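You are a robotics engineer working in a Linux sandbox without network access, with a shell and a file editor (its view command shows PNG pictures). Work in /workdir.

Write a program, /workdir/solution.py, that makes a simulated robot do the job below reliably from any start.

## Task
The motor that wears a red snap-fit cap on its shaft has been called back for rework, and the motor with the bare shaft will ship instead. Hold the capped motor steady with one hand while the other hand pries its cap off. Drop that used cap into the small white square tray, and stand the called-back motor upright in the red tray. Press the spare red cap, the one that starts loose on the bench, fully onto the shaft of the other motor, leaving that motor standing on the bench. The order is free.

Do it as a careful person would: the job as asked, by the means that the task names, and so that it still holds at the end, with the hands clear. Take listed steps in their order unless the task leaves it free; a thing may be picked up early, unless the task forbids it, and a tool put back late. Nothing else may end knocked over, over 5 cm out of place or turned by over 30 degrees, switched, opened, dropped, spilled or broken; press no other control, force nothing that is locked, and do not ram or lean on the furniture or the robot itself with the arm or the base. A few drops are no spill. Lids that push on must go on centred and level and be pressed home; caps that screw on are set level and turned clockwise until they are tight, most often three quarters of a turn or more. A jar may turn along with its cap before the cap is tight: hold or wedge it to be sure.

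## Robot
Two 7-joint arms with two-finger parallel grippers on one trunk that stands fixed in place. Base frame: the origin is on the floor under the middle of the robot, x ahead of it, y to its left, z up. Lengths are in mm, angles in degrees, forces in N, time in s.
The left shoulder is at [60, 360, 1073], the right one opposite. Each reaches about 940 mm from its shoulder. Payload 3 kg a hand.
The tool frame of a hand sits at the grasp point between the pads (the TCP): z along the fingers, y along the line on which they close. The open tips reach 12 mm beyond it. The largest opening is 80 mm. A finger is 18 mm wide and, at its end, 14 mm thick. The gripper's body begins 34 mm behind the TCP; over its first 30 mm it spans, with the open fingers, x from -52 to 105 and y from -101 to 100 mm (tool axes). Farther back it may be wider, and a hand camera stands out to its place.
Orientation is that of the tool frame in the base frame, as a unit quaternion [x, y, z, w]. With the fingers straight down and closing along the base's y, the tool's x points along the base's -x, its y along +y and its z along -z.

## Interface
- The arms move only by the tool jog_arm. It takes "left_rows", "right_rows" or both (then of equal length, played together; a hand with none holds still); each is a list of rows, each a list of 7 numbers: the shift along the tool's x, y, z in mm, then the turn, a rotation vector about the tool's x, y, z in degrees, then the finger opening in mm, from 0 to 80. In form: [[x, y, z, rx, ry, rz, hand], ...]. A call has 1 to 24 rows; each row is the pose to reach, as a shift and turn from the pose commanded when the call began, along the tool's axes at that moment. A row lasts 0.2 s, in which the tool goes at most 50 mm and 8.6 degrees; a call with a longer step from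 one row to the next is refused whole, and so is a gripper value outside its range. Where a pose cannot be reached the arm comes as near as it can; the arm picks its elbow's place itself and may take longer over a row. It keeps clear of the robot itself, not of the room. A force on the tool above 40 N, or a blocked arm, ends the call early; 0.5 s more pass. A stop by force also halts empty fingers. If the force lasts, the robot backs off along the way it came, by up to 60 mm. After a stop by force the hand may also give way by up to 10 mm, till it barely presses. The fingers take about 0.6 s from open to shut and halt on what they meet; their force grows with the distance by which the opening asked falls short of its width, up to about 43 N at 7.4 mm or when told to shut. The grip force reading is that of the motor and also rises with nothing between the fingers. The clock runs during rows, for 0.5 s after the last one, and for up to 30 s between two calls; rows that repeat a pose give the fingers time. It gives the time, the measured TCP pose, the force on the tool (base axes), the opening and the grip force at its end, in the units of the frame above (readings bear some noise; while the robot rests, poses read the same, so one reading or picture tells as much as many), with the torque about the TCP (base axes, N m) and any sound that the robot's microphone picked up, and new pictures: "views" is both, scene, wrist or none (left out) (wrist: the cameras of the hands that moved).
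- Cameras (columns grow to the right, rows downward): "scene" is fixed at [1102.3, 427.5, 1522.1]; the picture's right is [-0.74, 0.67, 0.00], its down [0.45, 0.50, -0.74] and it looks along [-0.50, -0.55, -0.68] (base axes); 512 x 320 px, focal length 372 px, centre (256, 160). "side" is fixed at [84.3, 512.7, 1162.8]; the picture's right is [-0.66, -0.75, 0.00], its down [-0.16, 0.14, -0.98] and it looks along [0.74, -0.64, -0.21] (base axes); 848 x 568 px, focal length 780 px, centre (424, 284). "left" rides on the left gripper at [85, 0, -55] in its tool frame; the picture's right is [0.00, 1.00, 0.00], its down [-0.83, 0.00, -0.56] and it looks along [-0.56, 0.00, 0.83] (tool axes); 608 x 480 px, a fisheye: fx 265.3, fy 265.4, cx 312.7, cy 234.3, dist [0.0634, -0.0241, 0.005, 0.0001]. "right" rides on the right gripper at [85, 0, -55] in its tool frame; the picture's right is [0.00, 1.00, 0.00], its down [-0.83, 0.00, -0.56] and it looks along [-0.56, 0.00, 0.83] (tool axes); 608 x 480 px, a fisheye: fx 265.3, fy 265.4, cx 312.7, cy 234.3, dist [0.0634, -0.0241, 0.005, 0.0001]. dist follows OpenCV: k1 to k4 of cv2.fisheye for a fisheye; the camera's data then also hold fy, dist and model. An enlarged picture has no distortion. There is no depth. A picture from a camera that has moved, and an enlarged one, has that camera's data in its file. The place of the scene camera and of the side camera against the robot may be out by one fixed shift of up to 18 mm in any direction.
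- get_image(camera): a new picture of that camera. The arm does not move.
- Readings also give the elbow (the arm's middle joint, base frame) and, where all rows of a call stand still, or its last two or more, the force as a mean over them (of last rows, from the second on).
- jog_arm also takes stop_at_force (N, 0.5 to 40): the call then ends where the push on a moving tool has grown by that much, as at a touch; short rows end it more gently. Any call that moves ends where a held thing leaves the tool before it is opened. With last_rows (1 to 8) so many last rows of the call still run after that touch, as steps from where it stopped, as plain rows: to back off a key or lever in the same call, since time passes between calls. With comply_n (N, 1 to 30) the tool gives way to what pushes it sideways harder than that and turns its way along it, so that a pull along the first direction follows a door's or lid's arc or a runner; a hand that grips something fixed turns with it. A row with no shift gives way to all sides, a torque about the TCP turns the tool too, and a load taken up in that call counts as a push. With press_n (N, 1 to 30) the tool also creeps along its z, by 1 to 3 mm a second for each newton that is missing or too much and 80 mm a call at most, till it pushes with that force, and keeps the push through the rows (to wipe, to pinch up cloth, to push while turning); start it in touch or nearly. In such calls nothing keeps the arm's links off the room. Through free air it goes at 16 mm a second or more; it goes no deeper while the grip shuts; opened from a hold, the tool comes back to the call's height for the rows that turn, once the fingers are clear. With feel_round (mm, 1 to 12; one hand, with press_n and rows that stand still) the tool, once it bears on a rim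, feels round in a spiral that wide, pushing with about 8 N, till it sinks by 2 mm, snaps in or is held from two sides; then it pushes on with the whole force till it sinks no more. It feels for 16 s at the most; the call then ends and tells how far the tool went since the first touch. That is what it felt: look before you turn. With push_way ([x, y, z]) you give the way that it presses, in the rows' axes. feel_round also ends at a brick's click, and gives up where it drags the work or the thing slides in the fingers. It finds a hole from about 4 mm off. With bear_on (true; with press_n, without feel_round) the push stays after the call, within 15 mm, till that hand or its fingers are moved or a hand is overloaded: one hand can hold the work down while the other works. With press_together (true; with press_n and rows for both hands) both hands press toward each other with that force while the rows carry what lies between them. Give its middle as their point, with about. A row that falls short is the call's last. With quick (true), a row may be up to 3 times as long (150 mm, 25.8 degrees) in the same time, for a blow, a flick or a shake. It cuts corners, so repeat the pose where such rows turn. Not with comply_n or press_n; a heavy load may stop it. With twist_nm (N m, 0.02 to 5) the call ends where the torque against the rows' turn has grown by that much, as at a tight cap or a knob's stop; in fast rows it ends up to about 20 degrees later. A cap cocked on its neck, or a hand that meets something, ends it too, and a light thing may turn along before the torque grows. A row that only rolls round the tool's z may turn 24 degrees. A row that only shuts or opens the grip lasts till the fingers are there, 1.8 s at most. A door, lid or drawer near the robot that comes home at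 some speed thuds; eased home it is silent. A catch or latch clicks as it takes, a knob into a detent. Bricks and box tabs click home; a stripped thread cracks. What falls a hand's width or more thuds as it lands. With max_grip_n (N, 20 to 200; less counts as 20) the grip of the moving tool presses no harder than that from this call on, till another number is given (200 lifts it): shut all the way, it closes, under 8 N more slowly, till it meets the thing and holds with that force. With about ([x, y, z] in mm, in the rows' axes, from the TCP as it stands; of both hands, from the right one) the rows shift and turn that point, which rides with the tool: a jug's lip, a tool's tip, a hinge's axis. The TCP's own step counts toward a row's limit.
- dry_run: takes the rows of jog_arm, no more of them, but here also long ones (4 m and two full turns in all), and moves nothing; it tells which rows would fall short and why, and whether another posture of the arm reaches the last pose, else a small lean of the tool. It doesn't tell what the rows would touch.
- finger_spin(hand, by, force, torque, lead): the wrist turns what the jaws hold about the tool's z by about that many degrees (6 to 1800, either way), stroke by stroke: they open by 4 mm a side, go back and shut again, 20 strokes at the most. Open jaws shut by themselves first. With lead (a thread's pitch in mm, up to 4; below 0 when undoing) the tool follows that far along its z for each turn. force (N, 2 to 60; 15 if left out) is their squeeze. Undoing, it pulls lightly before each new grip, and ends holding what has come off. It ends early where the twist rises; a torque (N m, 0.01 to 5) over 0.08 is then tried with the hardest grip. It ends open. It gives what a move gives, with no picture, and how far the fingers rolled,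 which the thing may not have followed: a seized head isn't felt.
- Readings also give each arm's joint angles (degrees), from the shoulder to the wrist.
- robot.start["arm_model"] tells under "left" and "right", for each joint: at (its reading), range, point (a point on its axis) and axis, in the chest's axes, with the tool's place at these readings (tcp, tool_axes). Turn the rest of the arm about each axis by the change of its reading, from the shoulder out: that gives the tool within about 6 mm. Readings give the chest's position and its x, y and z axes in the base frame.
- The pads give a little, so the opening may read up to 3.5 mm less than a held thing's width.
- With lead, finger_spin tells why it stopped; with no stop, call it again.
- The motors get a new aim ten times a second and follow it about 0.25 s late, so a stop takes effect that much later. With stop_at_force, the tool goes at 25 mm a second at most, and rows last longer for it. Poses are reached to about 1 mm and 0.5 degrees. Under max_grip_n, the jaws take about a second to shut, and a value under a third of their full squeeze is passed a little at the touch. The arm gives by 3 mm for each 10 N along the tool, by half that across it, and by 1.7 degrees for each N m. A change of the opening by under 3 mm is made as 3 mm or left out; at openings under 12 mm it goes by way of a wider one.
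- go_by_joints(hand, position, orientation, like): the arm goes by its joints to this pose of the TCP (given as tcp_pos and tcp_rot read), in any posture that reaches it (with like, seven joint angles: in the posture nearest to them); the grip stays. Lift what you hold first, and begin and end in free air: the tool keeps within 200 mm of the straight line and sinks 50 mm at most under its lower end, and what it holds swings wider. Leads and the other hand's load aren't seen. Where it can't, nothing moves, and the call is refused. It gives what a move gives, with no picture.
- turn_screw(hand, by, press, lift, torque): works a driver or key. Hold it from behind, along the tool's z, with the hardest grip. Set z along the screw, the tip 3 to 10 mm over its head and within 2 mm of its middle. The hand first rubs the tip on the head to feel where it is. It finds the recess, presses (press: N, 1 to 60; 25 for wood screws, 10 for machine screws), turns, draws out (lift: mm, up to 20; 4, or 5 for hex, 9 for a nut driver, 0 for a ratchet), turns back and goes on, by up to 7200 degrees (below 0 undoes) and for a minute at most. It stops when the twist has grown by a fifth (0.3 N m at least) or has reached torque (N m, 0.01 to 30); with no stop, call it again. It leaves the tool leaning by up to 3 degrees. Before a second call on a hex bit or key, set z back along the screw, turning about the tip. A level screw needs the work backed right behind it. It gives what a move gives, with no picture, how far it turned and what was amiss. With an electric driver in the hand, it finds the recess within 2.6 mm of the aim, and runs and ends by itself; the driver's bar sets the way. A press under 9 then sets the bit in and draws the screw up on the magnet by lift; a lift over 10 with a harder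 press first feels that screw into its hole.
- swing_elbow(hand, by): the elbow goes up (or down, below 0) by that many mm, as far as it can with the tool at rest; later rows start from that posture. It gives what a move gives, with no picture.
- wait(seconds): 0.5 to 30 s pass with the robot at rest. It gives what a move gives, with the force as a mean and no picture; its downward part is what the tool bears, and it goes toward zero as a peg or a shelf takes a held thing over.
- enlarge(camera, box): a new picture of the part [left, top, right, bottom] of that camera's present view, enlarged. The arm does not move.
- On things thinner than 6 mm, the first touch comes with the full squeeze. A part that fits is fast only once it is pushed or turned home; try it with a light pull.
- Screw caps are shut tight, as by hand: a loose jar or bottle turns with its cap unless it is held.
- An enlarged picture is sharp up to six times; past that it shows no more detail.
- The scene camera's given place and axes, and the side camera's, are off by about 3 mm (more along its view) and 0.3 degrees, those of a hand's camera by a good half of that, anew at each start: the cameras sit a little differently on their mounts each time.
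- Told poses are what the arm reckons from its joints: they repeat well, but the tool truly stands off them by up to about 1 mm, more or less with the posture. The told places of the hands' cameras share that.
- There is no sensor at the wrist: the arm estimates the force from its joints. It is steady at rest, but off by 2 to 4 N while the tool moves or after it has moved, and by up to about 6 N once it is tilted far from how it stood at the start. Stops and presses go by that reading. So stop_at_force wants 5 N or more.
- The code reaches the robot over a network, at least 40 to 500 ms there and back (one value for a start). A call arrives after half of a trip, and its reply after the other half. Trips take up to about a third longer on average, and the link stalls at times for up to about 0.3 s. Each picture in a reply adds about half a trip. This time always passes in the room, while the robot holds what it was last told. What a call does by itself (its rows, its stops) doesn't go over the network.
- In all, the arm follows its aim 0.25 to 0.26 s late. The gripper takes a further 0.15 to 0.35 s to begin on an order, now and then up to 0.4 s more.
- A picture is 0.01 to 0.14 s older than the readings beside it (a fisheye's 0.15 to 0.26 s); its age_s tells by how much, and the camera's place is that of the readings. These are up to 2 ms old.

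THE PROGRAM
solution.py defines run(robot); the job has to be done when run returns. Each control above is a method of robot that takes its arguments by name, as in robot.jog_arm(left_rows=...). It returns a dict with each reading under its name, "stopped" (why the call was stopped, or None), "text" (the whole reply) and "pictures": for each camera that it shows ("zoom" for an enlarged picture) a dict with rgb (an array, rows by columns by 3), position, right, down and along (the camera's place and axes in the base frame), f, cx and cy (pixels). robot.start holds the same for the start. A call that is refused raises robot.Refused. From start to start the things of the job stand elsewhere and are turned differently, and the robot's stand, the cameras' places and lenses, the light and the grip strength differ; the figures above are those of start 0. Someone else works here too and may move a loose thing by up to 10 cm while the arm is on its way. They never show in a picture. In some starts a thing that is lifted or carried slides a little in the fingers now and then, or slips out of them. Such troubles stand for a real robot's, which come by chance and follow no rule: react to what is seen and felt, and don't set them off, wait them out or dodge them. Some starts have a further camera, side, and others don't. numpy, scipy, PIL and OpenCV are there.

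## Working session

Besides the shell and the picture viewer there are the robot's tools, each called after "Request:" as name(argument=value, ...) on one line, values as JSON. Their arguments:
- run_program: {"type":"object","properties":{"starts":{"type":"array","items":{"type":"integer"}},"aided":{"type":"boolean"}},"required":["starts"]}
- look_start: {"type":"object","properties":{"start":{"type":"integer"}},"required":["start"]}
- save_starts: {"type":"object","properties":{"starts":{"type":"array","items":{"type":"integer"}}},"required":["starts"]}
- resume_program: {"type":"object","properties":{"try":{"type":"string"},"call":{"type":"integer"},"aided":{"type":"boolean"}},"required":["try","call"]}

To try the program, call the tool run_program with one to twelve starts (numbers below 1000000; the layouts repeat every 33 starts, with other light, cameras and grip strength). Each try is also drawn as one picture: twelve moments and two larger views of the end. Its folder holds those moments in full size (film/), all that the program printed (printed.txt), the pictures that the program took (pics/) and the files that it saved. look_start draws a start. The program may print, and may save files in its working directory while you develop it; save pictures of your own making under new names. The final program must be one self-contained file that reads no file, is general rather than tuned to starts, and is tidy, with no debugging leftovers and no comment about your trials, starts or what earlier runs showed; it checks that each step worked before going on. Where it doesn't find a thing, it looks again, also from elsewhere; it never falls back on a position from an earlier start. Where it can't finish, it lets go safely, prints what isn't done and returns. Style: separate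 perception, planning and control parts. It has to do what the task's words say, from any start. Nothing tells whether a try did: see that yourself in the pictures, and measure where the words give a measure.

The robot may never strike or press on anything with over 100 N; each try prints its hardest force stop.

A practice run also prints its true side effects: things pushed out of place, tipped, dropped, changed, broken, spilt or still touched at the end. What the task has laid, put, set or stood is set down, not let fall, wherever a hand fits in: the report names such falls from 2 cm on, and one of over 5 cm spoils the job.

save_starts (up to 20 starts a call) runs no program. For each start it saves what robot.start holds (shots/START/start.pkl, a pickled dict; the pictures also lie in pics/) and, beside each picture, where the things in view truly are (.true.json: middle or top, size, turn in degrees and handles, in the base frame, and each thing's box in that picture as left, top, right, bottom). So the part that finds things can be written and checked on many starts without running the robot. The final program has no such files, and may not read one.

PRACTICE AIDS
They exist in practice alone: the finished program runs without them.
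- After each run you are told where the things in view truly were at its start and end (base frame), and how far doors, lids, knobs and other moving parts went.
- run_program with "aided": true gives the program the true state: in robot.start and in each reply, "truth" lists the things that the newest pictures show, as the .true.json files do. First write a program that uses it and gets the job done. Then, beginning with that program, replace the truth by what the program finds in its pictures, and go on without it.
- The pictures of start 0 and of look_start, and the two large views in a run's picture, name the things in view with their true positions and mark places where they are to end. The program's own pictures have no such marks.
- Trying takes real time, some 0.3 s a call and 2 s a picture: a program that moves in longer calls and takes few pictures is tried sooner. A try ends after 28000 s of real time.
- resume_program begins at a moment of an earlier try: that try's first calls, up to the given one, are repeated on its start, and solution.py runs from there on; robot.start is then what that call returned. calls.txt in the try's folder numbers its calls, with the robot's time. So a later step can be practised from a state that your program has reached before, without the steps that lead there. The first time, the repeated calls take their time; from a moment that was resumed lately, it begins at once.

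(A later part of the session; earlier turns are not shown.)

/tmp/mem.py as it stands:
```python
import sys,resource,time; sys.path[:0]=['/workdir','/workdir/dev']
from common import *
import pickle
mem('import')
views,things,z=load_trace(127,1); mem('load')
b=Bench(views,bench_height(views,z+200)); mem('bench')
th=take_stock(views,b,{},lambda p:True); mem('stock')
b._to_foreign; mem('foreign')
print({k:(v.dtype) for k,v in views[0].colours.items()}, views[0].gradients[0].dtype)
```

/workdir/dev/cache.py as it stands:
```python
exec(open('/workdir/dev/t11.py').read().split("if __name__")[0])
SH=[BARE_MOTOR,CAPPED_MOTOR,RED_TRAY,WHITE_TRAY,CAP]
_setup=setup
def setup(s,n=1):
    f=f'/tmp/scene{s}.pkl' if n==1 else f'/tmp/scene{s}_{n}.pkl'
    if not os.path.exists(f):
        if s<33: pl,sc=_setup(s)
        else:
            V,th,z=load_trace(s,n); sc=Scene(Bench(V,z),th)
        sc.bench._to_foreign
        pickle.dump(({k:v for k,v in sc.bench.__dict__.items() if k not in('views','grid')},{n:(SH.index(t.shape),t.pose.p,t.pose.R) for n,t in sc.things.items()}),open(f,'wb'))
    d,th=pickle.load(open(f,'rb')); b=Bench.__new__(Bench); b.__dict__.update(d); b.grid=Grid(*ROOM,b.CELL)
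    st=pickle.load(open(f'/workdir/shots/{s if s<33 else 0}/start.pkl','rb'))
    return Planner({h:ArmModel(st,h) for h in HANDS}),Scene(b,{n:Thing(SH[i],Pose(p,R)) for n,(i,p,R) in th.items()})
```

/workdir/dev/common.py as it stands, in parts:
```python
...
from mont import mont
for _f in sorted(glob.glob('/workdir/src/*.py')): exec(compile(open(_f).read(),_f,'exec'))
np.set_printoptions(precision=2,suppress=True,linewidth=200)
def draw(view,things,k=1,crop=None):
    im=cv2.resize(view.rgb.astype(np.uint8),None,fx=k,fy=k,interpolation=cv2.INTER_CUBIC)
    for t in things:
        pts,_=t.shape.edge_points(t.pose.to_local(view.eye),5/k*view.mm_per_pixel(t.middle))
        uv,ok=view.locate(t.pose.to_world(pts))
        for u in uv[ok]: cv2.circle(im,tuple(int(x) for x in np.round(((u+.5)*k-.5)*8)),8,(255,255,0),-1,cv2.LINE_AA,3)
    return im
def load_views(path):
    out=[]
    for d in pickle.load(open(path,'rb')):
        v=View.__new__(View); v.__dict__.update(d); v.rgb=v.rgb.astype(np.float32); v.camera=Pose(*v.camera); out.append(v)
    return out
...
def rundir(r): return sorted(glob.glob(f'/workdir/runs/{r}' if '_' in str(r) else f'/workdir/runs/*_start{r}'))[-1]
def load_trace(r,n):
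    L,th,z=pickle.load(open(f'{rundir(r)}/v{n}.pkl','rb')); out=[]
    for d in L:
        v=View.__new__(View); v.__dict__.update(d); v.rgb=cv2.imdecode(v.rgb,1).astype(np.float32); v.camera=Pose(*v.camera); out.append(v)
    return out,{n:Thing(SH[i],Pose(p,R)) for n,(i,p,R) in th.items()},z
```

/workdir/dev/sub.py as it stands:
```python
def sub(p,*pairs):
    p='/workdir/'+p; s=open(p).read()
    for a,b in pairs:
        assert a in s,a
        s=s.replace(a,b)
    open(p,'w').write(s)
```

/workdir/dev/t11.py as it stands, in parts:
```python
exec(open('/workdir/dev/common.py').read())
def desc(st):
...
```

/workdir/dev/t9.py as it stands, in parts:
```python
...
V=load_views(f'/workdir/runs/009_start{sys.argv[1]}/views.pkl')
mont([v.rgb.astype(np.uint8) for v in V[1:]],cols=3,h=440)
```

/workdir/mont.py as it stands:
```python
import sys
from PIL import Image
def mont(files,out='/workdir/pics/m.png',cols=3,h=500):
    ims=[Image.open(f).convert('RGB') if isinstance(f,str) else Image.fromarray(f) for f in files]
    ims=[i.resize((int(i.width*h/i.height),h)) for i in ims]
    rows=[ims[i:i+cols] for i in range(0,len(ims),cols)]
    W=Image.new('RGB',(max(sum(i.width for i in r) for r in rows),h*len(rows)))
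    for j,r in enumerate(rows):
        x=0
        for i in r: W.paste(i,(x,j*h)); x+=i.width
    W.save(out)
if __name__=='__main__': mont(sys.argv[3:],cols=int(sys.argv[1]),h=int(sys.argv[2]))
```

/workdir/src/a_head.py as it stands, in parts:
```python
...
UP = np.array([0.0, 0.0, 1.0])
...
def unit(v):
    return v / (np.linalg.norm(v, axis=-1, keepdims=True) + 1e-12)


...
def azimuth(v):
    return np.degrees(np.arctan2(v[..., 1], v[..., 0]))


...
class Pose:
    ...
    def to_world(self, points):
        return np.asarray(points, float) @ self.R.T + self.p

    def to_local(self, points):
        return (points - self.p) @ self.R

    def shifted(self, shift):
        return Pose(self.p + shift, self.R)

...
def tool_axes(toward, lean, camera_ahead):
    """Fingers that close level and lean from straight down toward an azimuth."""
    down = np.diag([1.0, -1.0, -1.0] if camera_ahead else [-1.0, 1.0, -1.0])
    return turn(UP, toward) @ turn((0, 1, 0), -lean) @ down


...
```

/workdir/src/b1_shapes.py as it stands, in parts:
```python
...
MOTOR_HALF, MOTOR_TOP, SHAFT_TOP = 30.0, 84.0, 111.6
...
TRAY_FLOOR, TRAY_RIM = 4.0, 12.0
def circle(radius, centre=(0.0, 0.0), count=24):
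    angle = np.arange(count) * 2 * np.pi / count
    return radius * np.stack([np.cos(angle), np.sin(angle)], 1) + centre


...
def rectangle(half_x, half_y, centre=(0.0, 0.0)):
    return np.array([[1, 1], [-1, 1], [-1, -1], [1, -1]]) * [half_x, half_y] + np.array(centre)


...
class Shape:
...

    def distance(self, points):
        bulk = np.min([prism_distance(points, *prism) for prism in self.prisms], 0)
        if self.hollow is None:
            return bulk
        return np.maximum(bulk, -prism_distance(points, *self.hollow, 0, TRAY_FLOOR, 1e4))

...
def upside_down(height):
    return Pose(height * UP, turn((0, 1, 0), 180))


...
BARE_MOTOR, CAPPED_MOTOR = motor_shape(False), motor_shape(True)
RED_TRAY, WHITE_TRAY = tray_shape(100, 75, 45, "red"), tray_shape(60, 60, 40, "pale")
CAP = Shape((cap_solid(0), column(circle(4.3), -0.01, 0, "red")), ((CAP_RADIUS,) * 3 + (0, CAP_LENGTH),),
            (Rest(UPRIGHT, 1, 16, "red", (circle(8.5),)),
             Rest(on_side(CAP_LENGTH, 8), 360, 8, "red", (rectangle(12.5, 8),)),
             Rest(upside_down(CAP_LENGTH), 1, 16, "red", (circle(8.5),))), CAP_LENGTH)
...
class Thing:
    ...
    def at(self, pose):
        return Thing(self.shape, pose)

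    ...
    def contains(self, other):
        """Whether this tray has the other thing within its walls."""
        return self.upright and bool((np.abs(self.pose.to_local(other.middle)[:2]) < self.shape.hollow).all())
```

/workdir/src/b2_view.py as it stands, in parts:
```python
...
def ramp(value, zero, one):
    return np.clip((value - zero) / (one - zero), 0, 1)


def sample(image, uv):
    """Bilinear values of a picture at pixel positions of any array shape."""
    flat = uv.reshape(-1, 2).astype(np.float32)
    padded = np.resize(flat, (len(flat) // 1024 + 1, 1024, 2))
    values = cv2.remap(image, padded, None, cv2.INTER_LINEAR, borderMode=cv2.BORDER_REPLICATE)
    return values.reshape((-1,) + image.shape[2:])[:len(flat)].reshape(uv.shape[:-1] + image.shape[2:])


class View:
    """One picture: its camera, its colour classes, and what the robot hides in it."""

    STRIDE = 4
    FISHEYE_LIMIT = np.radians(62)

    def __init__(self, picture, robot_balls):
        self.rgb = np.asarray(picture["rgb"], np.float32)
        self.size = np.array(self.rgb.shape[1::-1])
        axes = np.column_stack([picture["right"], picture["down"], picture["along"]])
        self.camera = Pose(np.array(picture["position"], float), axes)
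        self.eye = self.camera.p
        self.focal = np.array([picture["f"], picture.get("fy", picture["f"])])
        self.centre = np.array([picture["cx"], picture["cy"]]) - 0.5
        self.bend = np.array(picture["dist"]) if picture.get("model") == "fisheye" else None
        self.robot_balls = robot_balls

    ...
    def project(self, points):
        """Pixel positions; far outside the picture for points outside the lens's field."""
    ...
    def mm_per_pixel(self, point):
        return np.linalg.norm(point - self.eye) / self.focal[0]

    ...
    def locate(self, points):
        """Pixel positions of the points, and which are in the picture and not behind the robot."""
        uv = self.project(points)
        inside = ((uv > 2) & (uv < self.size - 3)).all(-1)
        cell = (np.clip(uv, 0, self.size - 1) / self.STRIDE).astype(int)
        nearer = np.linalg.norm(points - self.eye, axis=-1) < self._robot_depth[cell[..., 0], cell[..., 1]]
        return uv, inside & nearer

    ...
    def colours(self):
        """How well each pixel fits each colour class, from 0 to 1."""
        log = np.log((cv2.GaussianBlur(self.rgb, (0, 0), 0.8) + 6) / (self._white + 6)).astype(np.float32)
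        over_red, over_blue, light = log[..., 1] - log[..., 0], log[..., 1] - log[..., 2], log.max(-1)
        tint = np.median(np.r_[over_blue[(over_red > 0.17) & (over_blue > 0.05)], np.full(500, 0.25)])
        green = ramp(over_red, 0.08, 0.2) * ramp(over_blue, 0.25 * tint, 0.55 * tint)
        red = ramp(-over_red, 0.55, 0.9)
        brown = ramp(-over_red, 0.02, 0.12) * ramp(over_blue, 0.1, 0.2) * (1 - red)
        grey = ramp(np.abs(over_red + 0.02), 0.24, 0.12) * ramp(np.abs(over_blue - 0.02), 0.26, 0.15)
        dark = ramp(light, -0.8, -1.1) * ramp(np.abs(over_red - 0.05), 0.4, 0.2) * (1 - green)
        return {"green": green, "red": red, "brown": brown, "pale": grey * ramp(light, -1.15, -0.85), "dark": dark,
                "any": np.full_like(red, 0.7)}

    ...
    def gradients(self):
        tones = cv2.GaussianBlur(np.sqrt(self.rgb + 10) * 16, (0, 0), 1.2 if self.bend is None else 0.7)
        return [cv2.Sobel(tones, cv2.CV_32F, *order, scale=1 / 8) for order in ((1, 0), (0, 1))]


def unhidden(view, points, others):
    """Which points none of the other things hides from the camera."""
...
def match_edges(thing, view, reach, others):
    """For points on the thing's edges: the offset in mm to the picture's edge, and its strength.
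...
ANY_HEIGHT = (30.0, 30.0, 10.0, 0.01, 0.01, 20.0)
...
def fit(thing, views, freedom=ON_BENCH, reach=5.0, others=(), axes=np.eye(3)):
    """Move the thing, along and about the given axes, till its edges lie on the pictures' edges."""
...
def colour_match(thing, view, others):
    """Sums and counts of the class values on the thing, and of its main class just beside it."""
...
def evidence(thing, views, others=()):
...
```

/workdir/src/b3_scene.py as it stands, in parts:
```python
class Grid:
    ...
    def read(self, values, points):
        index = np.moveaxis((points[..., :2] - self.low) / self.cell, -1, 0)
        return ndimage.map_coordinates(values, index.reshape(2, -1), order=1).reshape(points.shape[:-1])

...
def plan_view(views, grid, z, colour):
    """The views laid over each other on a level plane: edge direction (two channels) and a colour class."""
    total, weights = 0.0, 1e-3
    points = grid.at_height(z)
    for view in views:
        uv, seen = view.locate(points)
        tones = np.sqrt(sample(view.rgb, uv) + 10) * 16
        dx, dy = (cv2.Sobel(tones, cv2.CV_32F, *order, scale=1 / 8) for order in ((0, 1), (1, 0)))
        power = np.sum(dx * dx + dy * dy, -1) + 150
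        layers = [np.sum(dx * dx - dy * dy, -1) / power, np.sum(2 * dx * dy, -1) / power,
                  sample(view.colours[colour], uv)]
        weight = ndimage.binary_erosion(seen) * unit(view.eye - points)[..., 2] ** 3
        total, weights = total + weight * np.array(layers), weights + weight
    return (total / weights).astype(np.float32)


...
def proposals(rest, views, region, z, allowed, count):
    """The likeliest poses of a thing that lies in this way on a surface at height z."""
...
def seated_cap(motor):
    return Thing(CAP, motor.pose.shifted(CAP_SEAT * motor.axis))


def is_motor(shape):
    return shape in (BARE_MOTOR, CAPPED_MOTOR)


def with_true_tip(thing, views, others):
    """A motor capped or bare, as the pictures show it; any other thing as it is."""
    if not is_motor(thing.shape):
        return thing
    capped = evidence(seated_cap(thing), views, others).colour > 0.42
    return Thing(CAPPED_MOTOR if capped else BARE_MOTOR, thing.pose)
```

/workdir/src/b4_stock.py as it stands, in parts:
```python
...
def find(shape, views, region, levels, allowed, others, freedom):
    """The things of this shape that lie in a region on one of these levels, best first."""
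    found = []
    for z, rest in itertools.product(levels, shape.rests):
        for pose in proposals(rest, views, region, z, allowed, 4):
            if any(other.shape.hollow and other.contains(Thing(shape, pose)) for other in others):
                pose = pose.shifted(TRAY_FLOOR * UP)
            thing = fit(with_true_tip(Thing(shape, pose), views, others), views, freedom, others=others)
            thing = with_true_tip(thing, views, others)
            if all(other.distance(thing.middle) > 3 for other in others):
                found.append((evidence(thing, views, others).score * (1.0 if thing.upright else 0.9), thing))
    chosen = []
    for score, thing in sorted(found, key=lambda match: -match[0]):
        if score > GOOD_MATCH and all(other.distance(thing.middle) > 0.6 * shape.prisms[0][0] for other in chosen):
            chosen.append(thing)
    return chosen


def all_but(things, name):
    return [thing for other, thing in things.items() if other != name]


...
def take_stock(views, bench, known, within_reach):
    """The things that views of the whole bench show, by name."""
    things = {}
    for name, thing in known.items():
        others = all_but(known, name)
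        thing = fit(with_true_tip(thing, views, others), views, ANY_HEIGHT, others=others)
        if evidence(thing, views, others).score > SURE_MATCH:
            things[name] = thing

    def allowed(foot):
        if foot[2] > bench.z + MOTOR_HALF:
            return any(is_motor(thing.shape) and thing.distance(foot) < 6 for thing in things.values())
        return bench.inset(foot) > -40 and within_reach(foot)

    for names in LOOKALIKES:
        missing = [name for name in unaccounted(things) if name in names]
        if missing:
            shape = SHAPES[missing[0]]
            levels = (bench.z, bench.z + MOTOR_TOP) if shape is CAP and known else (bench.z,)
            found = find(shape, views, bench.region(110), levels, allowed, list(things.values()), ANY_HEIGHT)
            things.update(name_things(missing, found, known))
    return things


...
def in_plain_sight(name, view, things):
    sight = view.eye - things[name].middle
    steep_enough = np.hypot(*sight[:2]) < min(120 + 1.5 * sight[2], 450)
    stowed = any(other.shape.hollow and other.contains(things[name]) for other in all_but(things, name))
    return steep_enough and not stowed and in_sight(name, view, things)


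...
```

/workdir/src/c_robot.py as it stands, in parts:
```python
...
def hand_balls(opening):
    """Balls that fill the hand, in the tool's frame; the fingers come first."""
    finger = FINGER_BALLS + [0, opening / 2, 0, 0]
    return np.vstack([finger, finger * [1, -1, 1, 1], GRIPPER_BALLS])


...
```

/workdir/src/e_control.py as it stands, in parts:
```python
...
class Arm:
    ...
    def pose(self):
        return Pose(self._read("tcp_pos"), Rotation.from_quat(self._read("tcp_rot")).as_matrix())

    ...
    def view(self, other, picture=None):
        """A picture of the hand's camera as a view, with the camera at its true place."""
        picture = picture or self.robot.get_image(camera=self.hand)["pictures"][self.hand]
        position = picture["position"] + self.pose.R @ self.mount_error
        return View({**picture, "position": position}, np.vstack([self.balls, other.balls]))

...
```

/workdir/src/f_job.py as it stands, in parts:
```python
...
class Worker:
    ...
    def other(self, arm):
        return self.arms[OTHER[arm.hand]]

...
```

View /workdir/pics/m.png

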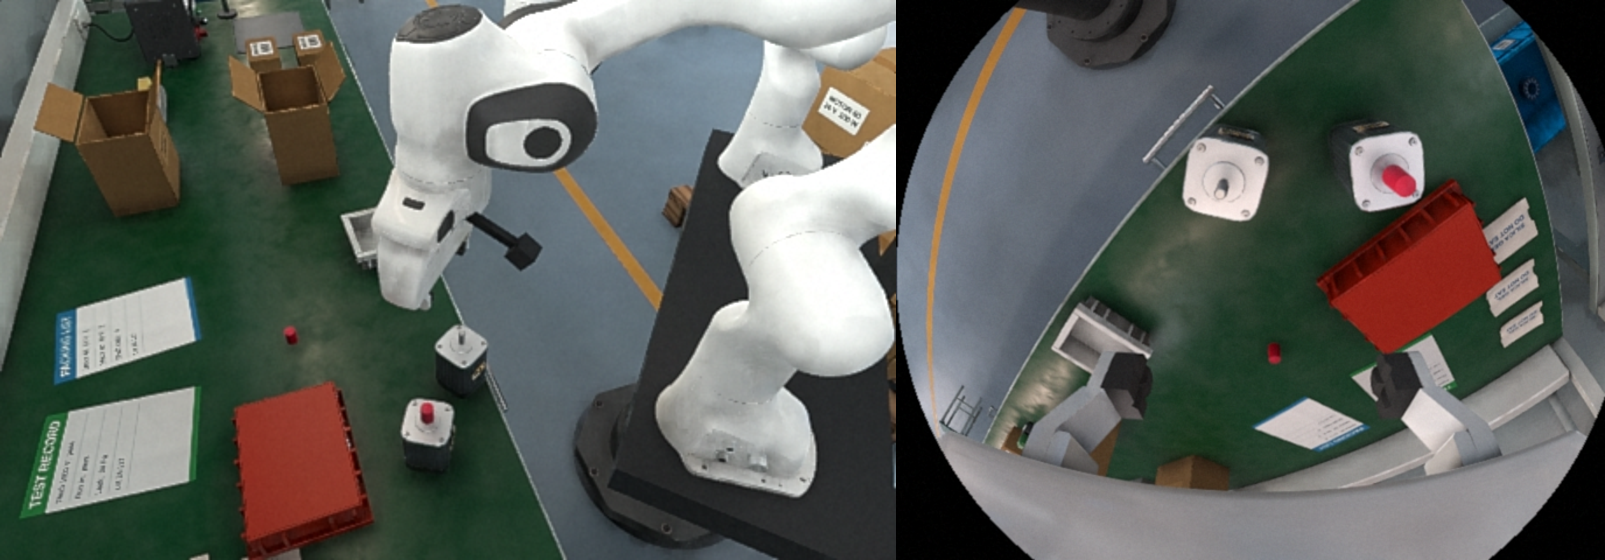

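```bash
cd /workdir && cp -r src /tmp/src_before && cat dev/sub.py && python - <<'E'
import sys; sys.path.insert(0,'dev')
from sub import sub
sub('src/b2_view.py',
('self.rgb = np.asarray(picture["rgb"], np.float32)','self.rgb = np.ascontiguousarray(picture["rgb"], np.uint8)'),
('''        log = np.log((cv2.GaussianBlur(self.rgb, (0, 0), 0.8) + 6) / (self._white + 6)).astype(np.float32)
''','''        log = np.log((cv2.GaussianBlur(np.float32(self.rgb), (0, 0), 0.8) + 6) / np.float32(self._white + 6))
'''),
('tint = np.median(np.r_[over_blue[(over_red > 0.17) & (over_blue > 0.05)], np.full(500, 0.25)])','tint = float(np.median(np.r_[over_blue[(over_red > 0.17) & (over_blue > 0.05)], np.full(500, 0.25)]))'),
('"any": np.full_like(red, 0.7)}','"any": np.full((2, 2), 0.7, np.float32)}'),
('np.sqrt(self.rgb + 10) * 16, (0, 0), 1.2','tones_of(self.rgb), (0, 0), 1.2'),
('''class View:
''','''def tones_of(rgb):
    """Brightness on a scale on which edges in the shade count as much as edges in the light."""
    return 16 * np.sqrt(np.float32(rgb) + 10)


class View:
'''))
sub('src/b3_scene.py',('np.sqrt(sample(view.rgb, uv) + 10) * 16','tones_of(sample(view.rgb, uv))'))
sub('dev/common.py',('cv2.imdecode(v.rgb,1).astype(np.float32)','cv2.imdecode(v.rgb,1)'),('v.rgb.astype(np.float32)','v.rgb.astype(np.uint8)'))
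E
cat > /tmp/a.py <<'E'
exec(open('/workdir/dev/common.py').read())
V,th,z=load_trace(130,37); t=th['rework']; o=all_but(th,'rework')
f=fit(t.at(t.pose@upside_down(74)),V,ANY_HEIGHT,others=o)
print(evidence(t,V,o),evidence(f,V,o),f.middle-z*UP)
for n in (39,43,47,55):
    v=load_trace(130,n)[0][0]; g=fit(f,[v],others=o); print(evidence(g,[v],o), colour_match(g,v,o))
    log=np.log((np.float32(v.rgb)+6)/np.float32(v._white+6))
    P=np.array([g.middle+30*UP+k*g.axis for k in (-35,-10,20,37)]+[g.middle-30*UP+s*np.cross(UP,g.axis) for s in (-50,50)])
    L=sample(log,v.project(P)); print(np.c_[L[:,1]-L[:,0],L[:,1]-L[:,2],L.max(1)].T)
E
OMP_NUM_THREADS=1 python /tmp/a.py;  OMP_NUM_THREADS=1 python /tmp/mem.py; ls dev; head -c 1500 dev/t11.py
```

```text
def sub(p,*pairs):
    p='/workdir/'+p; s=open(p).read()
    for a,b in pairs:
        assert a in s,a
        s=s.replace(a,b)
    open(p,'w').write(s)
Evidence(edges=np.float64(0.507327774160997), colour=np.float64(0.5746427731466612), seen=np.float64(5.9411764705882355)) Evidence(edges=np.float64(0.8504839656402222), colour=np.float64(0.684861283064303), seen=np.float64(5.952112676056338)) [714.95  64.19  32.91]
Evidence(edges=np.float64(0.6988735711236904), colour=np.float64(0.026132004928224525), seen=np.float64(1.0)) [ 51.39 349.    36.33 210.     1.  ]
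[[-0.06  0.01  0.02 -0.02  0.26  0.11]
 [-0.01 -0.06 -0.09  0.01  0.1   0.13]
 [-0.72 -0.46 -0.45  0.6  -0.5  -0.28]]
Evidence(edges=np.float64(0.7670425358883014), colour=np.float64(0.27324783869195485), seen=np.float64(1.0)) [104.72 338.    10.92 209.     1.  ]
[[ 0.01  0.02  0.06 -0.    0.31  0.25]
 [-0.03 -0.09 -0.08 -0.04  0.1   0.11]
 [-1.17 -0.8  -0.78  0.14 -0.86 -0.85]]
Evidence(edges=np.float64(0.7763077688259917), colour=np.float64(0.4971176473826912), seen=np.float64(1.0)) [189.89 353.    13.35 229.     1.  ]
[[ 0.    0.   -0.01 -0.01  0.62  0.13]
 [-0.   -0.05 -0.03 -0.01  0.27  0.22]
 [-1.5  -0.91 -0.93 -0.1  -1.25 -0.95]]
Evidence(edges=np.float64(0.785937657472744), colour=np.float64(0.21770685963482048), seen=np.float64(1.0)) [ 93.23 368.    11.15 219.     1.  ]
[[-0.03 -0.05 -0.06 -0.08  0.21  0.39]
 [ 0.   -0.05 -0.02  0.01  0.18  0.27]
 [-1.04 -0.66 -0.62  0.48 -0.59 -0.84]]
import 83 83 0.3
load 94 94 0.3
bench 163 154 4.5
stock 307 219 16.4
foreign 307 233 16.8
{'green': dtype('float32'), 'red': dtype('float32'), 'brown': dtype('float32'), 'pale': dtype('float32'), 'dark': dtype('float32'), 'any': dtype('float32')} float32
base0.py
cache.py
col.py
common.py
drop.py
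e1.py
e2.py
e3.py
e4.py
e5.py
grid.py
hulls.py
kin0.py
paths.py
show.py
sub.py
t1.py
t10.py
t11.py
t12.py
t13.py
t14.py
t15.py
t16.py
t2.py
t3.py
t4.py
t5.py
t6.py
t7.py
t8.py
t9.py
trace.py
exec(open('/workdir/dev/common.py').read())
def desc(st):
    if st is None: return 'NONE'
    z=st.pose.R[:,2]; return f"{st.hand[0]} az{azimuth(z):.0f} lean{np.degrees(np.arccos(-z[2])):.0f} {'A' if st.pose.R[2,0]>0 else 'B'} h{(st.grip.p+3*st.grip.R[:,2])[2]:.0f} c{st.cost:.1f}"
def setup(s):
    V=load_views(glob.glob(f'/workdir/runs/*_start{s}/views.pkl')[-1]); st=pickle.load(open(f'/workdir/shots/{s}/start.pkl','rb'))
    pl=Planner({h:ArmModel(st,h) for h in HANDS}); b=Bench(V,rough_bench_height(V,1080)); th=take_stock(V,b,{},partial(pl.hands_for,leeway=100))
    return pl,Scene(Bench(V,np.median([t.pose.p[2] for t in th.values()])),th)
if __name__=='__main__':
  for s in map(int,sys.argv[1:]):
    pl,sc=setup(s); print('start',s,unaccounted(sc.things))
    t=time.time(); print('  spare',desc(pl.transfer(sc,'spare',on_shaft(sc))),round(time.time()-t,1))
    sc=sc.without('spare')
    t=time.time(); pr=pl.pry(sc); print('  pry',pr and [desc(x) for x in pr],pr and round(ball_gap(np.vstack(pr[0].sweep),np.vstack(pr[1].sweep))),round(time.time()-t,1))
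    if not pr:
        for n,m in enumerate(pl.stopovers(sc,'rework',sc.things['rework'])):
            s2=sc.with_thing('rework',m); pr=pl.pry(s2,15); g=pr and pl.transfer(sc,'rework',at_pose(m))
            if g: print('  stopover',n,m.pose.p,desc(g),[desc(x) for x in pr],round(time.time()-t,1)); sc=s2; break
        else: print('  NO STOPOVER'); continue
    sc=sc.with_thing('rework',Thing(BARE_MOTOR,sc.things['rework'].po
```

```bash
cd /workdir && cat dev/t16.py; ls runs/*/views.pkl | wc -l; python - <<'E'
import sys; sys.path.insert(0,'dev')
from sub import sub
sub('src/b2_view.py',
('''        dark = ramp(light, -0.8, -1.1) * ramp(np.abs(over_red - 0.05), 0.4, 0.2) * (1 - green)
''','''        black = ramp(light, -0.8, -1.1) * ramp(np.abs(over_red - 0.05), 0.4, 0.2)
        dark = np.maximum(black, 0.8 * grey * ramp(light, -0.2, -0.5)) * (1 - green)
'''))
sub('src/b1_shapes.py',
('''    def distance(self, points):
        return self.shape.distance(self.pose.to_local(points))
''','''    def end_for_end(self):
        """The thing with its main part in the same place, but pointing the other way."""
        return self.at(self.pose @ upside_down(self.shape.solids[0].upper[0, 2]))

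    def distance(self, points):
        return self.shape.distance(self.pose.to_local(points))
'''))
sub('src/b4_stock.py',
('''def with_true_tip(thing, views, others):
    """A motor capped or bare, as the pictures show it; any other thing as it is."""
    if not is_motor(thing.shape):
        return thing
    capped = evidence(seated_cap(thing), views, others).colour > 0.42
    return Thing(CAPPED_MOTOR if capped else BARE_MOTOR, thing.pose)
''','''def hole_vote(cap, view, others):
    """Above zero if the view shows a hole where the cap should have its mouth, below zero if it shows none."""
    facing = -cap.axis @ unit(view.eye - cap.pose.p)
    brightness = []
    for radius in (2.0, 6.2):
        ring = cap.pose.to_world(np.pad(circle(radius), ((0, 0), (0, 1))))
        uv, seen = view.locate(ring)
        seen &= unhidden(view, ring, others)
        if facing < 0.25 or seen.mean() < 0.5:
            return 0.0
        brightness.append(np.median(sample(view.rgb, uv)[seen, 0]) + 6.0)
    pixels = 8 * facing / view.mm_per_pixel(cap.middle)
    return np.clip(pixels - 2, 0, 20) * np.clip(np.log(brightness[1] / brightness[0]) - 0.15, -0.15, 0.3)


def with_true_ends(thing, views, others=()):
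    """The thing as the pictures show its ends: a motor capped or bare, a cap with its mouth this way or that."""
    if is_motor(thing.shape):
        capped = evidence(seated_cap(thing), views, others).colour > 0.42
        return Thing(CAPPED_MOTOR if capped else BARE_MOTOR, thing.pose)
    if thing.shape is CAP:
        turned = thing.end_for_end()
        if sum(hole_vote(turned, view, others) - hole_vote(thing, view, others) for view in views) > 0.6:
            return turned
    return thing
'''),
('''        for pose in proposals(rest, views, region, z, allowed, 4):
            if any(other.shape.hollow and other.contains(Thing(shape, pose)) for other in others):
                pose = pose.shifted(TRAY_FLOOR * UP)
            thing = fit(with_true_tip(Thing(shape, pose), views, others), views, freedom, others=others)
            thing = with_true_tip(thing, views, others)
''','''        guesses = [Thing(shape, pose) for pose in proposals(rest, views, region, z, allowed, 4)]
        for thing in guesses + [guess.end_for_end() for guess in guesses if is_motor(shape) and not guess.upright]:
            if is_stowed(thing, others):
                thing = thing.at(thing.pose.shifted(TRAY_FLOOR * UP))
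            thing = fit(with_true_ends(thing, views, others), views, freedom, others=others)
            thing = with_true_ends(thing, views, others)
'''),
('''def is_motor(shape):
    return shape in (BARE_MOTOR, CAPPED_MOTOR)
''','''def is_motor(shape):
    return shape in (BARE_MOTOR, CAPPED_MOTOR)


def is_stowed(thing, others):
    return any(other.shape.hollow and other.contains(thing) for other in others)
'''),
('''    stowed = any(other.shape.hollow and other.contains(things[name]) for other in all_but(things, name))
    return steep_enough and not stowed and''','''    return steep_enough and not is_stowed(things[name], all_but(things, name)) and'''),
('with_true_tip','with_true_ends'),
('return any(is_motor(thing.shape) and thing.distance(foot) < 6 for thing in things.values())','return any(abs(thing.distance(foot)) < 6 for thing in things.values())'),
('(bench.z, bench.z + MOTOR_TOP) if shape is CAP and known else (bench.z,)','bench.z + np.array([0, RED_TRAY.height - 2, MOTOR_TOP] if shape is CAP and known else [0])'))
E
cat > /tmp/a.py <<'E'
exec(open('/workdir/dev/common.py').read())
import re
for f in sorted(glob.glob('/workdir/runs/01[23]*/log.txt')):
    r=f.split('/')[-2]; out=[]
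    for l in open(f):
        n=int(l.split()[0]); k=l.split()[2]
        if k in('survey','grasp','in'):
            V,th,z=load_trace(r,n)
            for name in ('spare','used'):
                if name in th and (k=='survey' or np.linalg.norm(th[name].middle-V[-1].eye)<170):
                    t=th[name]; o=all_but(th,name)
                    x=sum(hole_vote(t.end_for_end(),v,o)-hole_vote(t,v,o) for v in V)
                    if not t.upright or x>-0.3: out.append(f"{n}{k[0]}{name[0]}{'' if t.upright else '~'}{x:.1f}")
    print(r,' '.join(out),flush=True)
E
OMP_NUM_THREADS=1 python /tmp/a.py
```

```text
exec(open('/workdir/dev/cache.py').read())
pl,sc=setup(27)
for h in HANDS:
    P=[t@g for t in sc.things['spare'].twins() for g,c in grips(sc.things['spare'])]; m=pl.models[h]; ok=m.solve(P)[1]
    P=list(itertools.compress(P,ok)); B=placed_balls(hand_balls(34),*stacked(P)); c=sc.clearance(B)
    for i in np.argsort(-c)[:3]: z=P[i].R[:,2]; print('   az',round(azimuth(z)),'lean',round(np.degrees(np.arccos(-z[2]))),P[i].R[2,0]>0,c[i].round(1),{n:float((t.distance(B[i,:,:3])-B[i,:,3]).min().round()) for n,t in sc.things.items()})
pl,sc=setup(21); b=sc.bench
print([ (p[:2],int(np.linalg.norm(p-pl.models['right'].shoulder))) for p in itertools.islice(pl.sites(sc.without('rework','spare'),sc.things['rework'].middle),8)])
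V=load_views('/workdir/runs/009_start21/views.pkl'); g=Grid((200,0),(1000,900),2); P=g.at_height(b.z)
L=[v.locate(P) for v in V]; im=(sum(sample(v.rgb,uv)*s[...,None] for v,(uv,s) in zip(V,L))/np.maximum(sum(s for _,s in L),1)[...,None]).astype(np.uint8)
im2=im.copy(); im2[np.abs(b.inset(P))<2]=255; im2[g.read(b.bare*1.,P)<.5,2]=200; im2[b.to_foreign(P+30*UP)<5,0]=255
mont([im,im2],cols=2,h=500)
12Traceback (most recent call last):
  File "<stdin>", line 18, in <module>
  File "/workdir/dev/sub.py", line 4, in sub
    assert a in s,a
           ^^^^^^
AssertionError: def with_true_tip(thing, views, others):
    """A motor capped or bare, as the pictures show it; any other thing as it is."""
    if not is_motor(thing.shape):
        return thing
    capped = evidence(seated_cap(thing), views, others).colour > 0.42
    return Thing(CAPPED_MOTOR if capped else BARE_MOTOR, thing.pose)

Traceback (most recent call last):
  File "/tmp/a.py", line 12, in <module>
    x=sum(hole_vote(t.end_for_end(),v,o)-hole_vote(t,v,o) for v in V)
  File "/tmp/a.py", line 12, in <genexpr>
    x=sum(hole_vote(t.end_for_end(),v,o)-hole_vote(t,v,o) for v in V)
          ^^^^^^^^^
NameError: name 'hole_vote' is not defined
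```

```bash
cd /workdir && cat >> dev/sub.py <<'E'
import glob
def S(*pairs):
    T={p:open(p).read() for p in sorted(glob.glob('/workdir/src/*.py'))}
    for a,b in pairs:
        assert any(a in s for s in T.values()),a
        T={p:s.replace(a,b) for p,s in T.items()}
    for p,s in T.items(): open(p,'w').write(s)
E
python - <<'E'
import sys; sys.path.insert(0,'dev')
from sub import S
S(('''def with_true_tip(thing, views, others):
    """A motor capped or bare, as the pictures show it; any other thing as it is."""
    if not is_motor(thing.shape):
        return thing
    capped = evidence(seated_cap(thing), views, others).colour > 0.42
    return Thing(CAPPED_MOTOR if capped else BARE_MOTOR, thing.pose)
''','''def hole_vote(cap, view, others):
    """Above zero if the view shows a hole where the cap should have its mouth, below zero if it shows none."""
    facing = -cap.axis @ unit(view.eye - cap.pose.p)
    brightness = []
    for radius in (2.0, 6.2):
        ring = cap.pose.to_world(np.pad(circle(radius), ((0, 0), (0, 1))))
        uv, seen = view.locate(ring)
        seen &= unhidden(view, ring, others)
        if facing < 0.25 or seen.mean() < 0.5:
            return 0.0
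        brightness.append(np.median(sample(view.rgb, uv)[seen, 0]) + 6.0)
    pixels = 8 * facing / view.mm_per_pixel(cap.middle)
    return np.clip(pixels - 2, 0, 20) * np.clip(np.log(brightness[1] / brightness[0]) - 0.15, -0.15, 0.3)


def with_true_ends(thing, views, others=()):
    """The thing as the pictures show its ends: a motor capped or bare, a cap with its mouth this way or that."""
    if is_motor(thing.shape):
        capped = evidence(seated_cap(thing), views, others).colour > 0.42
        return Thing(CAPPED_MOTOR if capped else BARE_MOTOR, thing.pose)
    if thing.shape is CAP:
        turned = thing.end_for_end()
        if sum(hole_vote(turned, view, others) - hole_vote(thing, view, others) for view in views) > 0.6:
            return turned
    return thing
'''),
('''        for pose in proposals(rest, views, region, z, allowed, 4):
            if any(other.shape.hollow and other.contains(Thing(shape, pose)) for other in others):
                pose = pose.shifted(TRAY_FLOOR * UP)
            thing = fit(with_true_tip(Thing(shape, pose), views, others), views, freedom, others=others)
            thing = with_true_tip(thing, views, others)
''','''        guesses = [Thing(shape, pose) for pose in proposals(rest, views, region, z, allowed, 4)]
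        for thing in guesses + [guess.end_for_end() for guess in guesses if is_motor(shape) and not guess.upright]:
            if is_stowed(thing, others):
                thing = thing.at(thing.pose.shifted(TRAY_FLOOR * UP))
            thing = fit(with_true_ends(thing, views, others), views, freedom, others=others)
            thing = with_true_ends(thing, views, others)
'''),
('''def is_motor(shape):
    return shape in (BARE_MOTOR, CAPPED_MOTOR)
''','''def is_motor(shape):
    return shape in (BARE_MOTOR, CAPPED_MOTOR)


def is_stowed(thing, others):
    return any(other.shape.hollow and other.contains(thing) for other in others)
'''),
('''    stowed = any(other.shape.hollow and other.contains(things[name]) for other in all_but(things, name))
    return steep_enough and not stowed and''','''    return steep_enough and not is_stowed(things[name], all_but(things, name)) and'''),
('with_true_tip','with_true_ends'),
('return any(is_motor(thing.shape) and thing.distance(foot) < 6 for thing in things.values())','return any(abs(thing.distance(foot)) < 6 for thing in things.values())'),
('(bench.z, bench.z + MOTOR_TOP) if shape is CAP and known else (bench.z,)','bench.z + np.array([0, RED_TRAY.height - 2, MOTOR_TOP] if shape is CAP and known else [0])'))
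E
OMP_NUM_THREADS=1 python /tmp/a.py
```

```text
012_start107 27su~0.0 31gu~3.3 34iu~1.8 45su~0.0
012_start108 32iu~-2.7 42su~-0.0
012_start109 24iu~-2.6
012_start110 24iu~-2.6 34su~0.0
012_start111 
012_start112 24iu~-2.7 35su~-0.1
012_start113 31iu~-2.6 49su~0.0
012_start114 35iu~-2.6 46su3.3
012_start115 23iu~-2.6 34su~0.0
012_start117 46su~0.0
012_start118 24iu~0.0
012_start119 31iu~-2.5 42su~-0.1
013_start120 46su~0.0 50gu~0.0 53iu~-1.0 64su~0.0
013_start121 8ss~0.0 19ss~0.0 26iu~0.0 37ss~0.0 49gs~0.0 52is~0.0 57gs~7.1 60is6.0
013_start122 
013_start123 24su~-0.6 28gu~0.0 31iu~0.0 39su~0.1 49su~0.0
013_start124 39iu~-0.9
013_start125 8ss~0.4 12gs~2.9 16ss3.9 20gs8.0 22is4.1 24is4.4 26is4.3 28is6.0
013_start126 12su~0.0 16gu~0.0 19iu~0.0 27su~-0.0 41su~0.1 47su~0.1 54ss~0.0 54su~0.1
013_start127 
013_start128 
013_start129 31su~0.0 38su~0.0 50gu~3.2 52iu~1.8 57gu~3.3 60iu~0.0 62iu~0.0 64iu~0.0 67su~0.0
013_start130 30su~-0.5 37su~-0.5 41su~-0.3 45su~-0.4 49su~-0.3 53su~-0.3 57su~-0.3 61su~-0.5 65su~-0.3 69su~-0.3
013_start131 8ss~0.2 15ss~0.3 27ss~0.2 27su3.6 33ss~0.3 33su3.6 43ss~0.3 43su~-3.3
```

```bash
cd /workdir && cat > /tmp/a.py <<'E'
exec(open('/workdir/dev/common.py').read())
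out=[]
for r,n in ((107,31),(129,50),(125,12),(125,20),(120,50),(121,49),(123,28),(126,16)):
    V,th,z=load_trace(r,n); out.append(draw(V[-1],[t for t in th.values() if t.shape is CAP]))
mont(out,cols=4,h=330)
E
OMP_NUM_THREADS=1 python /tmp/a.py; sed -n 9,16p runs/013_start125/log.txt | cut -c1-100
```

```text
9 t202 step spare->shipping r [ 799. -140.  809.] az-101 lean15A h14 c17.7
10 t222 glance spare
11 t225 glance spare
12 t225 grasp spare [-0.5 -0.7  0. ]
13 t248 glance None
14 t252 lost shipping
15 t252 SETBACK lost sight of the motor that ships
16 t304 survey z793.0 n6 tray[893  55 814] rework*[728 201 836] shipping[624 -72 835] cup[ 732 -430 
```

View /workdir/pics/m.png

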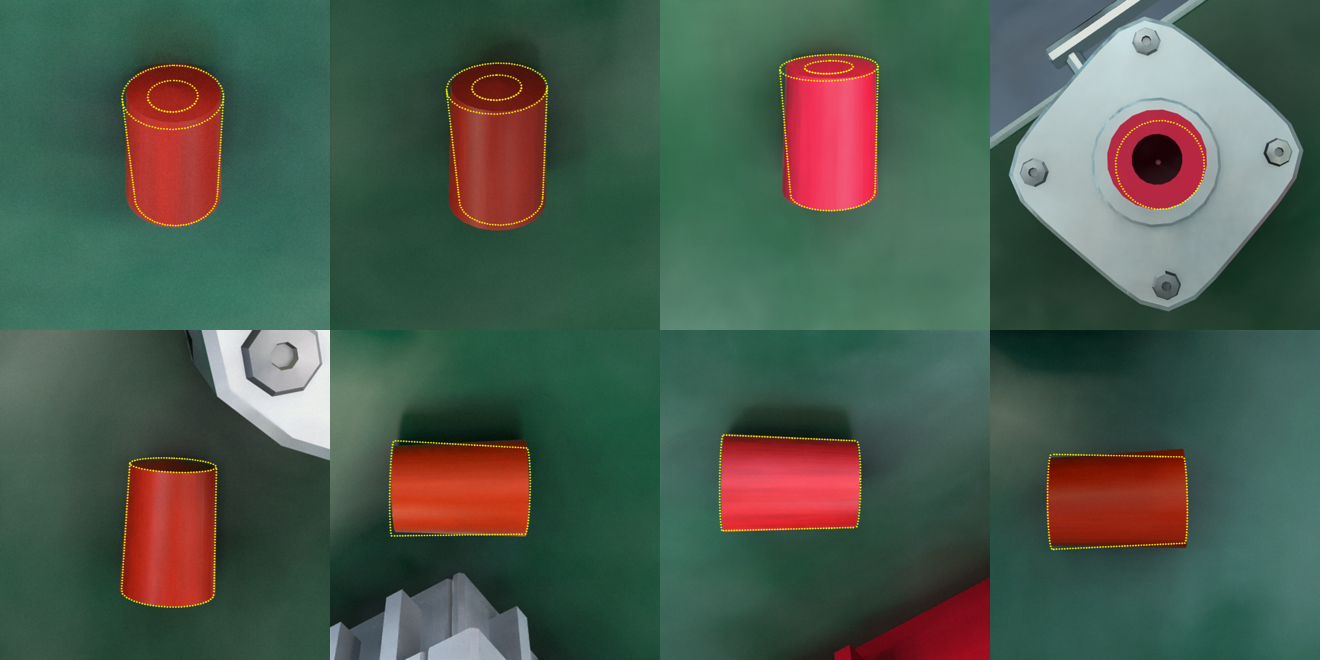

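```bash
cd /workdir && python - <<'E'
import sys; sys.path.insert(0,'dev')
from sub import S
S(('''        offset, strength, _, _ = match_edges(fingers, view, 1.0, ())
        tries.append((np.mean(strength * ramp(np.abs(offset), 0.7, 0.2)), -tool.to_local(fingers.pose.p)))
''','''        tries.append((snugness(fingers, view), -tool.to_local(fingers.pose.p)))
'''),
('''def finger_shape(opening):''','''def snugness(thing, view, others=()):
    """The share of the thing's edges that lie within a fraction of a millimetre of the picture's."""
    offset, strength, _, _ = match_edges(thing, view, 1.0, others)
    return np.sum(strength * ramp(np.abs(offset), 0.7, 0.2)) / max(len(offset), 1)


def finger_shape(opening):'''),
('''def with_true_ends(''','''def way_round_vote(cap, view, others):
    """How much the view speaks for a cap that lies this way round: by its hole, and from close by its taper."""
    side_on = view.mm_per_pixel(cap.middle) < 0.3 and abs(cap.axis @ unit(view.eye - cap.middle)) < 0.6
    taper = snugness(fit(cap, [view], reach=1.5, others=others), view, others) if side_on else 0.0
    return hole_vote(cap, view, others) + 10 * taper


def with_true_ends('''),
('sum(hole_vote(turned, view, others) - hole_vote(thing, view, others)','sum(way_round_vote(turned, view, others) - way_round_vote(thing, view, others)'))
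E
cat > /tmp/a.py <<'E'
exec(open('/workdir/dev/common.py').read())
for f in sorted(glob.glob('/workdir/runs/01[123]*/log.txt')):
    r=f.split('/')[-2]; out=[]
    for l in open(f):
        n=int(l.split()[0]); k=l.split()[2]
        if k in('grasp','in') and os.path.exists(f'{rundir(r)}/v{n}.pkl'):
            V,th,z=load_trace(r,n)
            for name in ('spare','used'):
                if name in th and (k=='survey' or np.linalg.norm(th[name].middle-V[-1].eye)<170):
                    t=th[name]; o=all_but(th,name)
                    x,y=(sum(g(t.end_for_end(),v,o)-g(t,v,o) for v in V) for g in (hole_vote,way_round_vote))
                    if (not t.upright and k=='grasp') or y>-0.3: out.append(f"{n}{k[0]}{name[0]}{'' if t.upright else '~'}{x:.1f}/{y-x:.1f}")
    if out: print(r,' '.join(out),flush=True)
E
OMP_NUM_THREADS=1 python /tmp/a.py
```

```text
012_start107 31gu~3.3/0.0 34iu~1.8/0.0
012_start118 24iu~0.0/0.0
013_start120 50gu~0.0/-3.0
013_start121 26iu~0.0/0.0 49gs~0.0/2.6 52is~0.0/0.0 57gs~7.1/0.0 60is6.0/0.0
013_start123 28gu~0.0/-2.8 31iu~0.0/0.0
013_start125 12gs~2.9/3.5 20gs8.0/0.0 22is4.1/0.0 24is4.4/0.0 26is4.3/0.0 28is6.0/0.0
013_start126 16gu~0.0/2.0 19iu~0.0/0.0
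013_start129 50gu~3.2/2.0 52iu~1.8/0.0 57gu~3.3/4.7 60iu~0.0/0.0 62iu~0.0/0.0 64iu~0.0/0.0
```

```bash
cd /workdir && cat > /tmp/a.py <<'E'
exec(open('/workdir/dev/common.py').read())
V,th,z=load_trace(125,14); t=th['shipping']; o=all_but(th,'shipping'); print(evidence(t,V,o),evidence(fit(t,V,others=o),V,o), colour_match(t,V[0],o))
out=[draw(V[0],th.values())]
V,th,z=load_trace(126,44); out.append(draw(V[0],th.values()))
pose=Pose(np.array([880,-10,809.]),tool_axes(-30,45,True)); B=hand_balls(34)
for back in (0,10,20,30,45,60):
    P=pose.shifted(-back*pose.R[:,2]); d=th['shipping'].distance(P.to_world(B[:,:3]))-B[:,3]; print(back,B[d.argmin()],d.min(), P.to_local(th['shipping'].pose.to_world([[0,0,111.6]]+[[x,y,84] for x,y in rectangle(26,26)])).round().tolist())
print(th['shipping'].pose.p,azimuth(th['shipping'].pose.R[:,0]))
for n in (47,54): t=load_trace(126,n)[1]['shipping']; print(t.pose.p,azimuth(t.pose.R[:,0]))
mont(out,cols=2,h=480)
E
OMP_NUM_THREADS=1 python /tmp/a.py; grep -n -A4 " 609\." runs/013_start126/calls.txt | head -12
```

```text
Evidence(edges=np.float64(0.9183152669869754), colour=np.float64(0.22742909533649386), seen=np.float64(0.7010526315789474)) Evidence(edges=np.float64(0.9352868302419056), colour=np.float64(0.23293384458960564), seen=np.float64(0.6978723404255319)) [215.58 333.    24.6   41.     0.7 ]
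0 [   0.   65. -128.   26.] 9.976821297437134 [[-28.0, 102.0, -159.0], [-46.0, 65.0, -138.0], [-73.0, 100.0, -165.0], [-49.0, 139.0, -141.0], [-21.0, 104.0, -113.0]]
10 [  0.  78. -90.  27.] 5.213012065507165 [[-28.0, 102.0, -149.0], [-46.0, 65.0, -128.0], [-73.0, 100.0, -155.0], [-49.0, 139.0, -131.0], [-21.0, 104.0, -103.0]]
20 [  0.  78. -90.  27.] 2.1184331815817536 [[-28.0, 102.0, -139.0], [-46.0, 65.0, -118.0], [-73.0, 100.0, -145.0], [-49.0, 139.0, -121.0], [-21.0, 104.0, -93.0]]
30 [  0.  78. -90.  27.] 1.8280674684122182 [[-28.0, 102.0, -129.0], [-46.0, 65.0, -108.0], [-73.0, 100.0, -135.0], [-49.0, 139.0, -111.0], [-21.0, 104.0, -83.0]]
45 [  0.  82. -60.  22.] 6.090030411162552 [[-28.0, 102.0, -114.0], [-46.0, 65.0, -93.0], [-73.0, 100.0, -120.0], [-49.0, 139.0, -96.0], [-21.0, 104.0, -68.0]]
60 [  0.  82. -60.  22.] 4.955890091625797 [[-28.0, 102.0, -99.0], [-46.0, 65.0, -78.0], [-73.0, 100.0, -105.0], [-49.0, 139.0, -81.0], [-21.0, 104.0, -53.0]]
[714.94 -32.4  789.99] 11.87594358137972
[719.29 -34.72 790.07] 12.060815455552083
[723.67 -37.1  789.93] 12.586025597605936
186:186 609.2 s jog_arm
187:187 609.9 s get_image
188-188 610.9 s enlarge
189-189 613.0 s jog_arm
190-190 618.5 s jog_arm
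191-191 621.4 s jog_arm
```

View /workdir/pics/m.png

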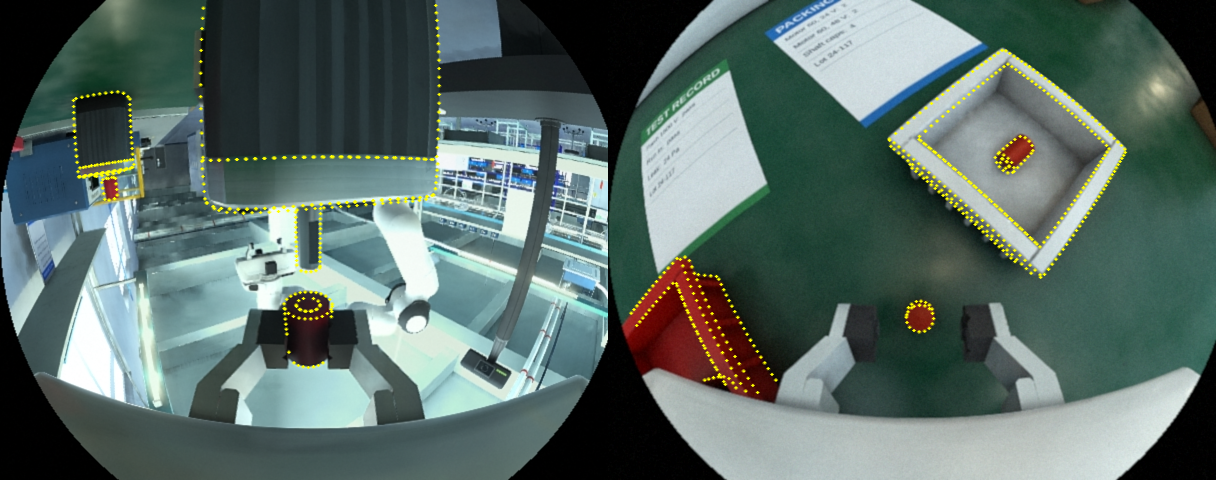

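```bash
cd /workdir && cat > /tmp/a.py <<'E'
exec(open('/workdir/dev/cache.py').read())
V,th,z=load_trace(126,44); v=V[0]; B=v.robot_balls
pose=Pose(np.array([880.5,-10.5,809.]),tool_axes(-30,45,True)); near=pose.shifted(-60*pose.R[:,2])
n=len(hand_balls(34)); print(near.to_local(B[n-4:n+14,:3]).round(), B[n-4:n+14,3])
C=B[:n+14].copy(); C[:,:3]+=60*pose.R[:,2]; d=th['shipping'].distance(C[:,:3])-C[:,3]; print(d[n-6:].round())
E
OMP_NUM_THREADS=1 python /tmp/a.py; ls runs/013_start126/film; pip list 2>/dev/null | head -30
```

```text
[[  42.   -1. -111.]
 [  42.   -1. -143.]
 [  42.   -1. -190.]
 [  42.   -1. -238.]
 [-307.   62. -692.]
 [-237.   48. -658.]
 [-191.   96. -550.]
 [-202.   42. -549.]
 [-213.  -12. -549.]
 [-110.   24. -503.]
 [ -99.   23. -450.]
 [ -90.   11. -401.]
 [ -88.  -35. -352.]
 [ -82.  -61. -303.]
 [ -73.  -71. -254.]
 [ -57.  -60. -190.]
 [ -51.  -21. -190.]
 [ -45.   14. -190.]] [48. 48. 58. 52. 72. 72. 62. 62. 62. 65. 62. 60. 48. 42. 42. 56. 57. 57.]
[ 46. 157.  61.  60.  63.  92. 504. 449. 339. 346. 360. 282. 233. 191. 179. 164. 135.  79.  42.  14.]
00_0s.png
01_24s.png
02_51s.png
03_90s.png
04_116s.png
05_210s.png
06_247s.png
07_334s.png
08_442s.png
09_578s.png
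10_678s.png
11_795s.png
```

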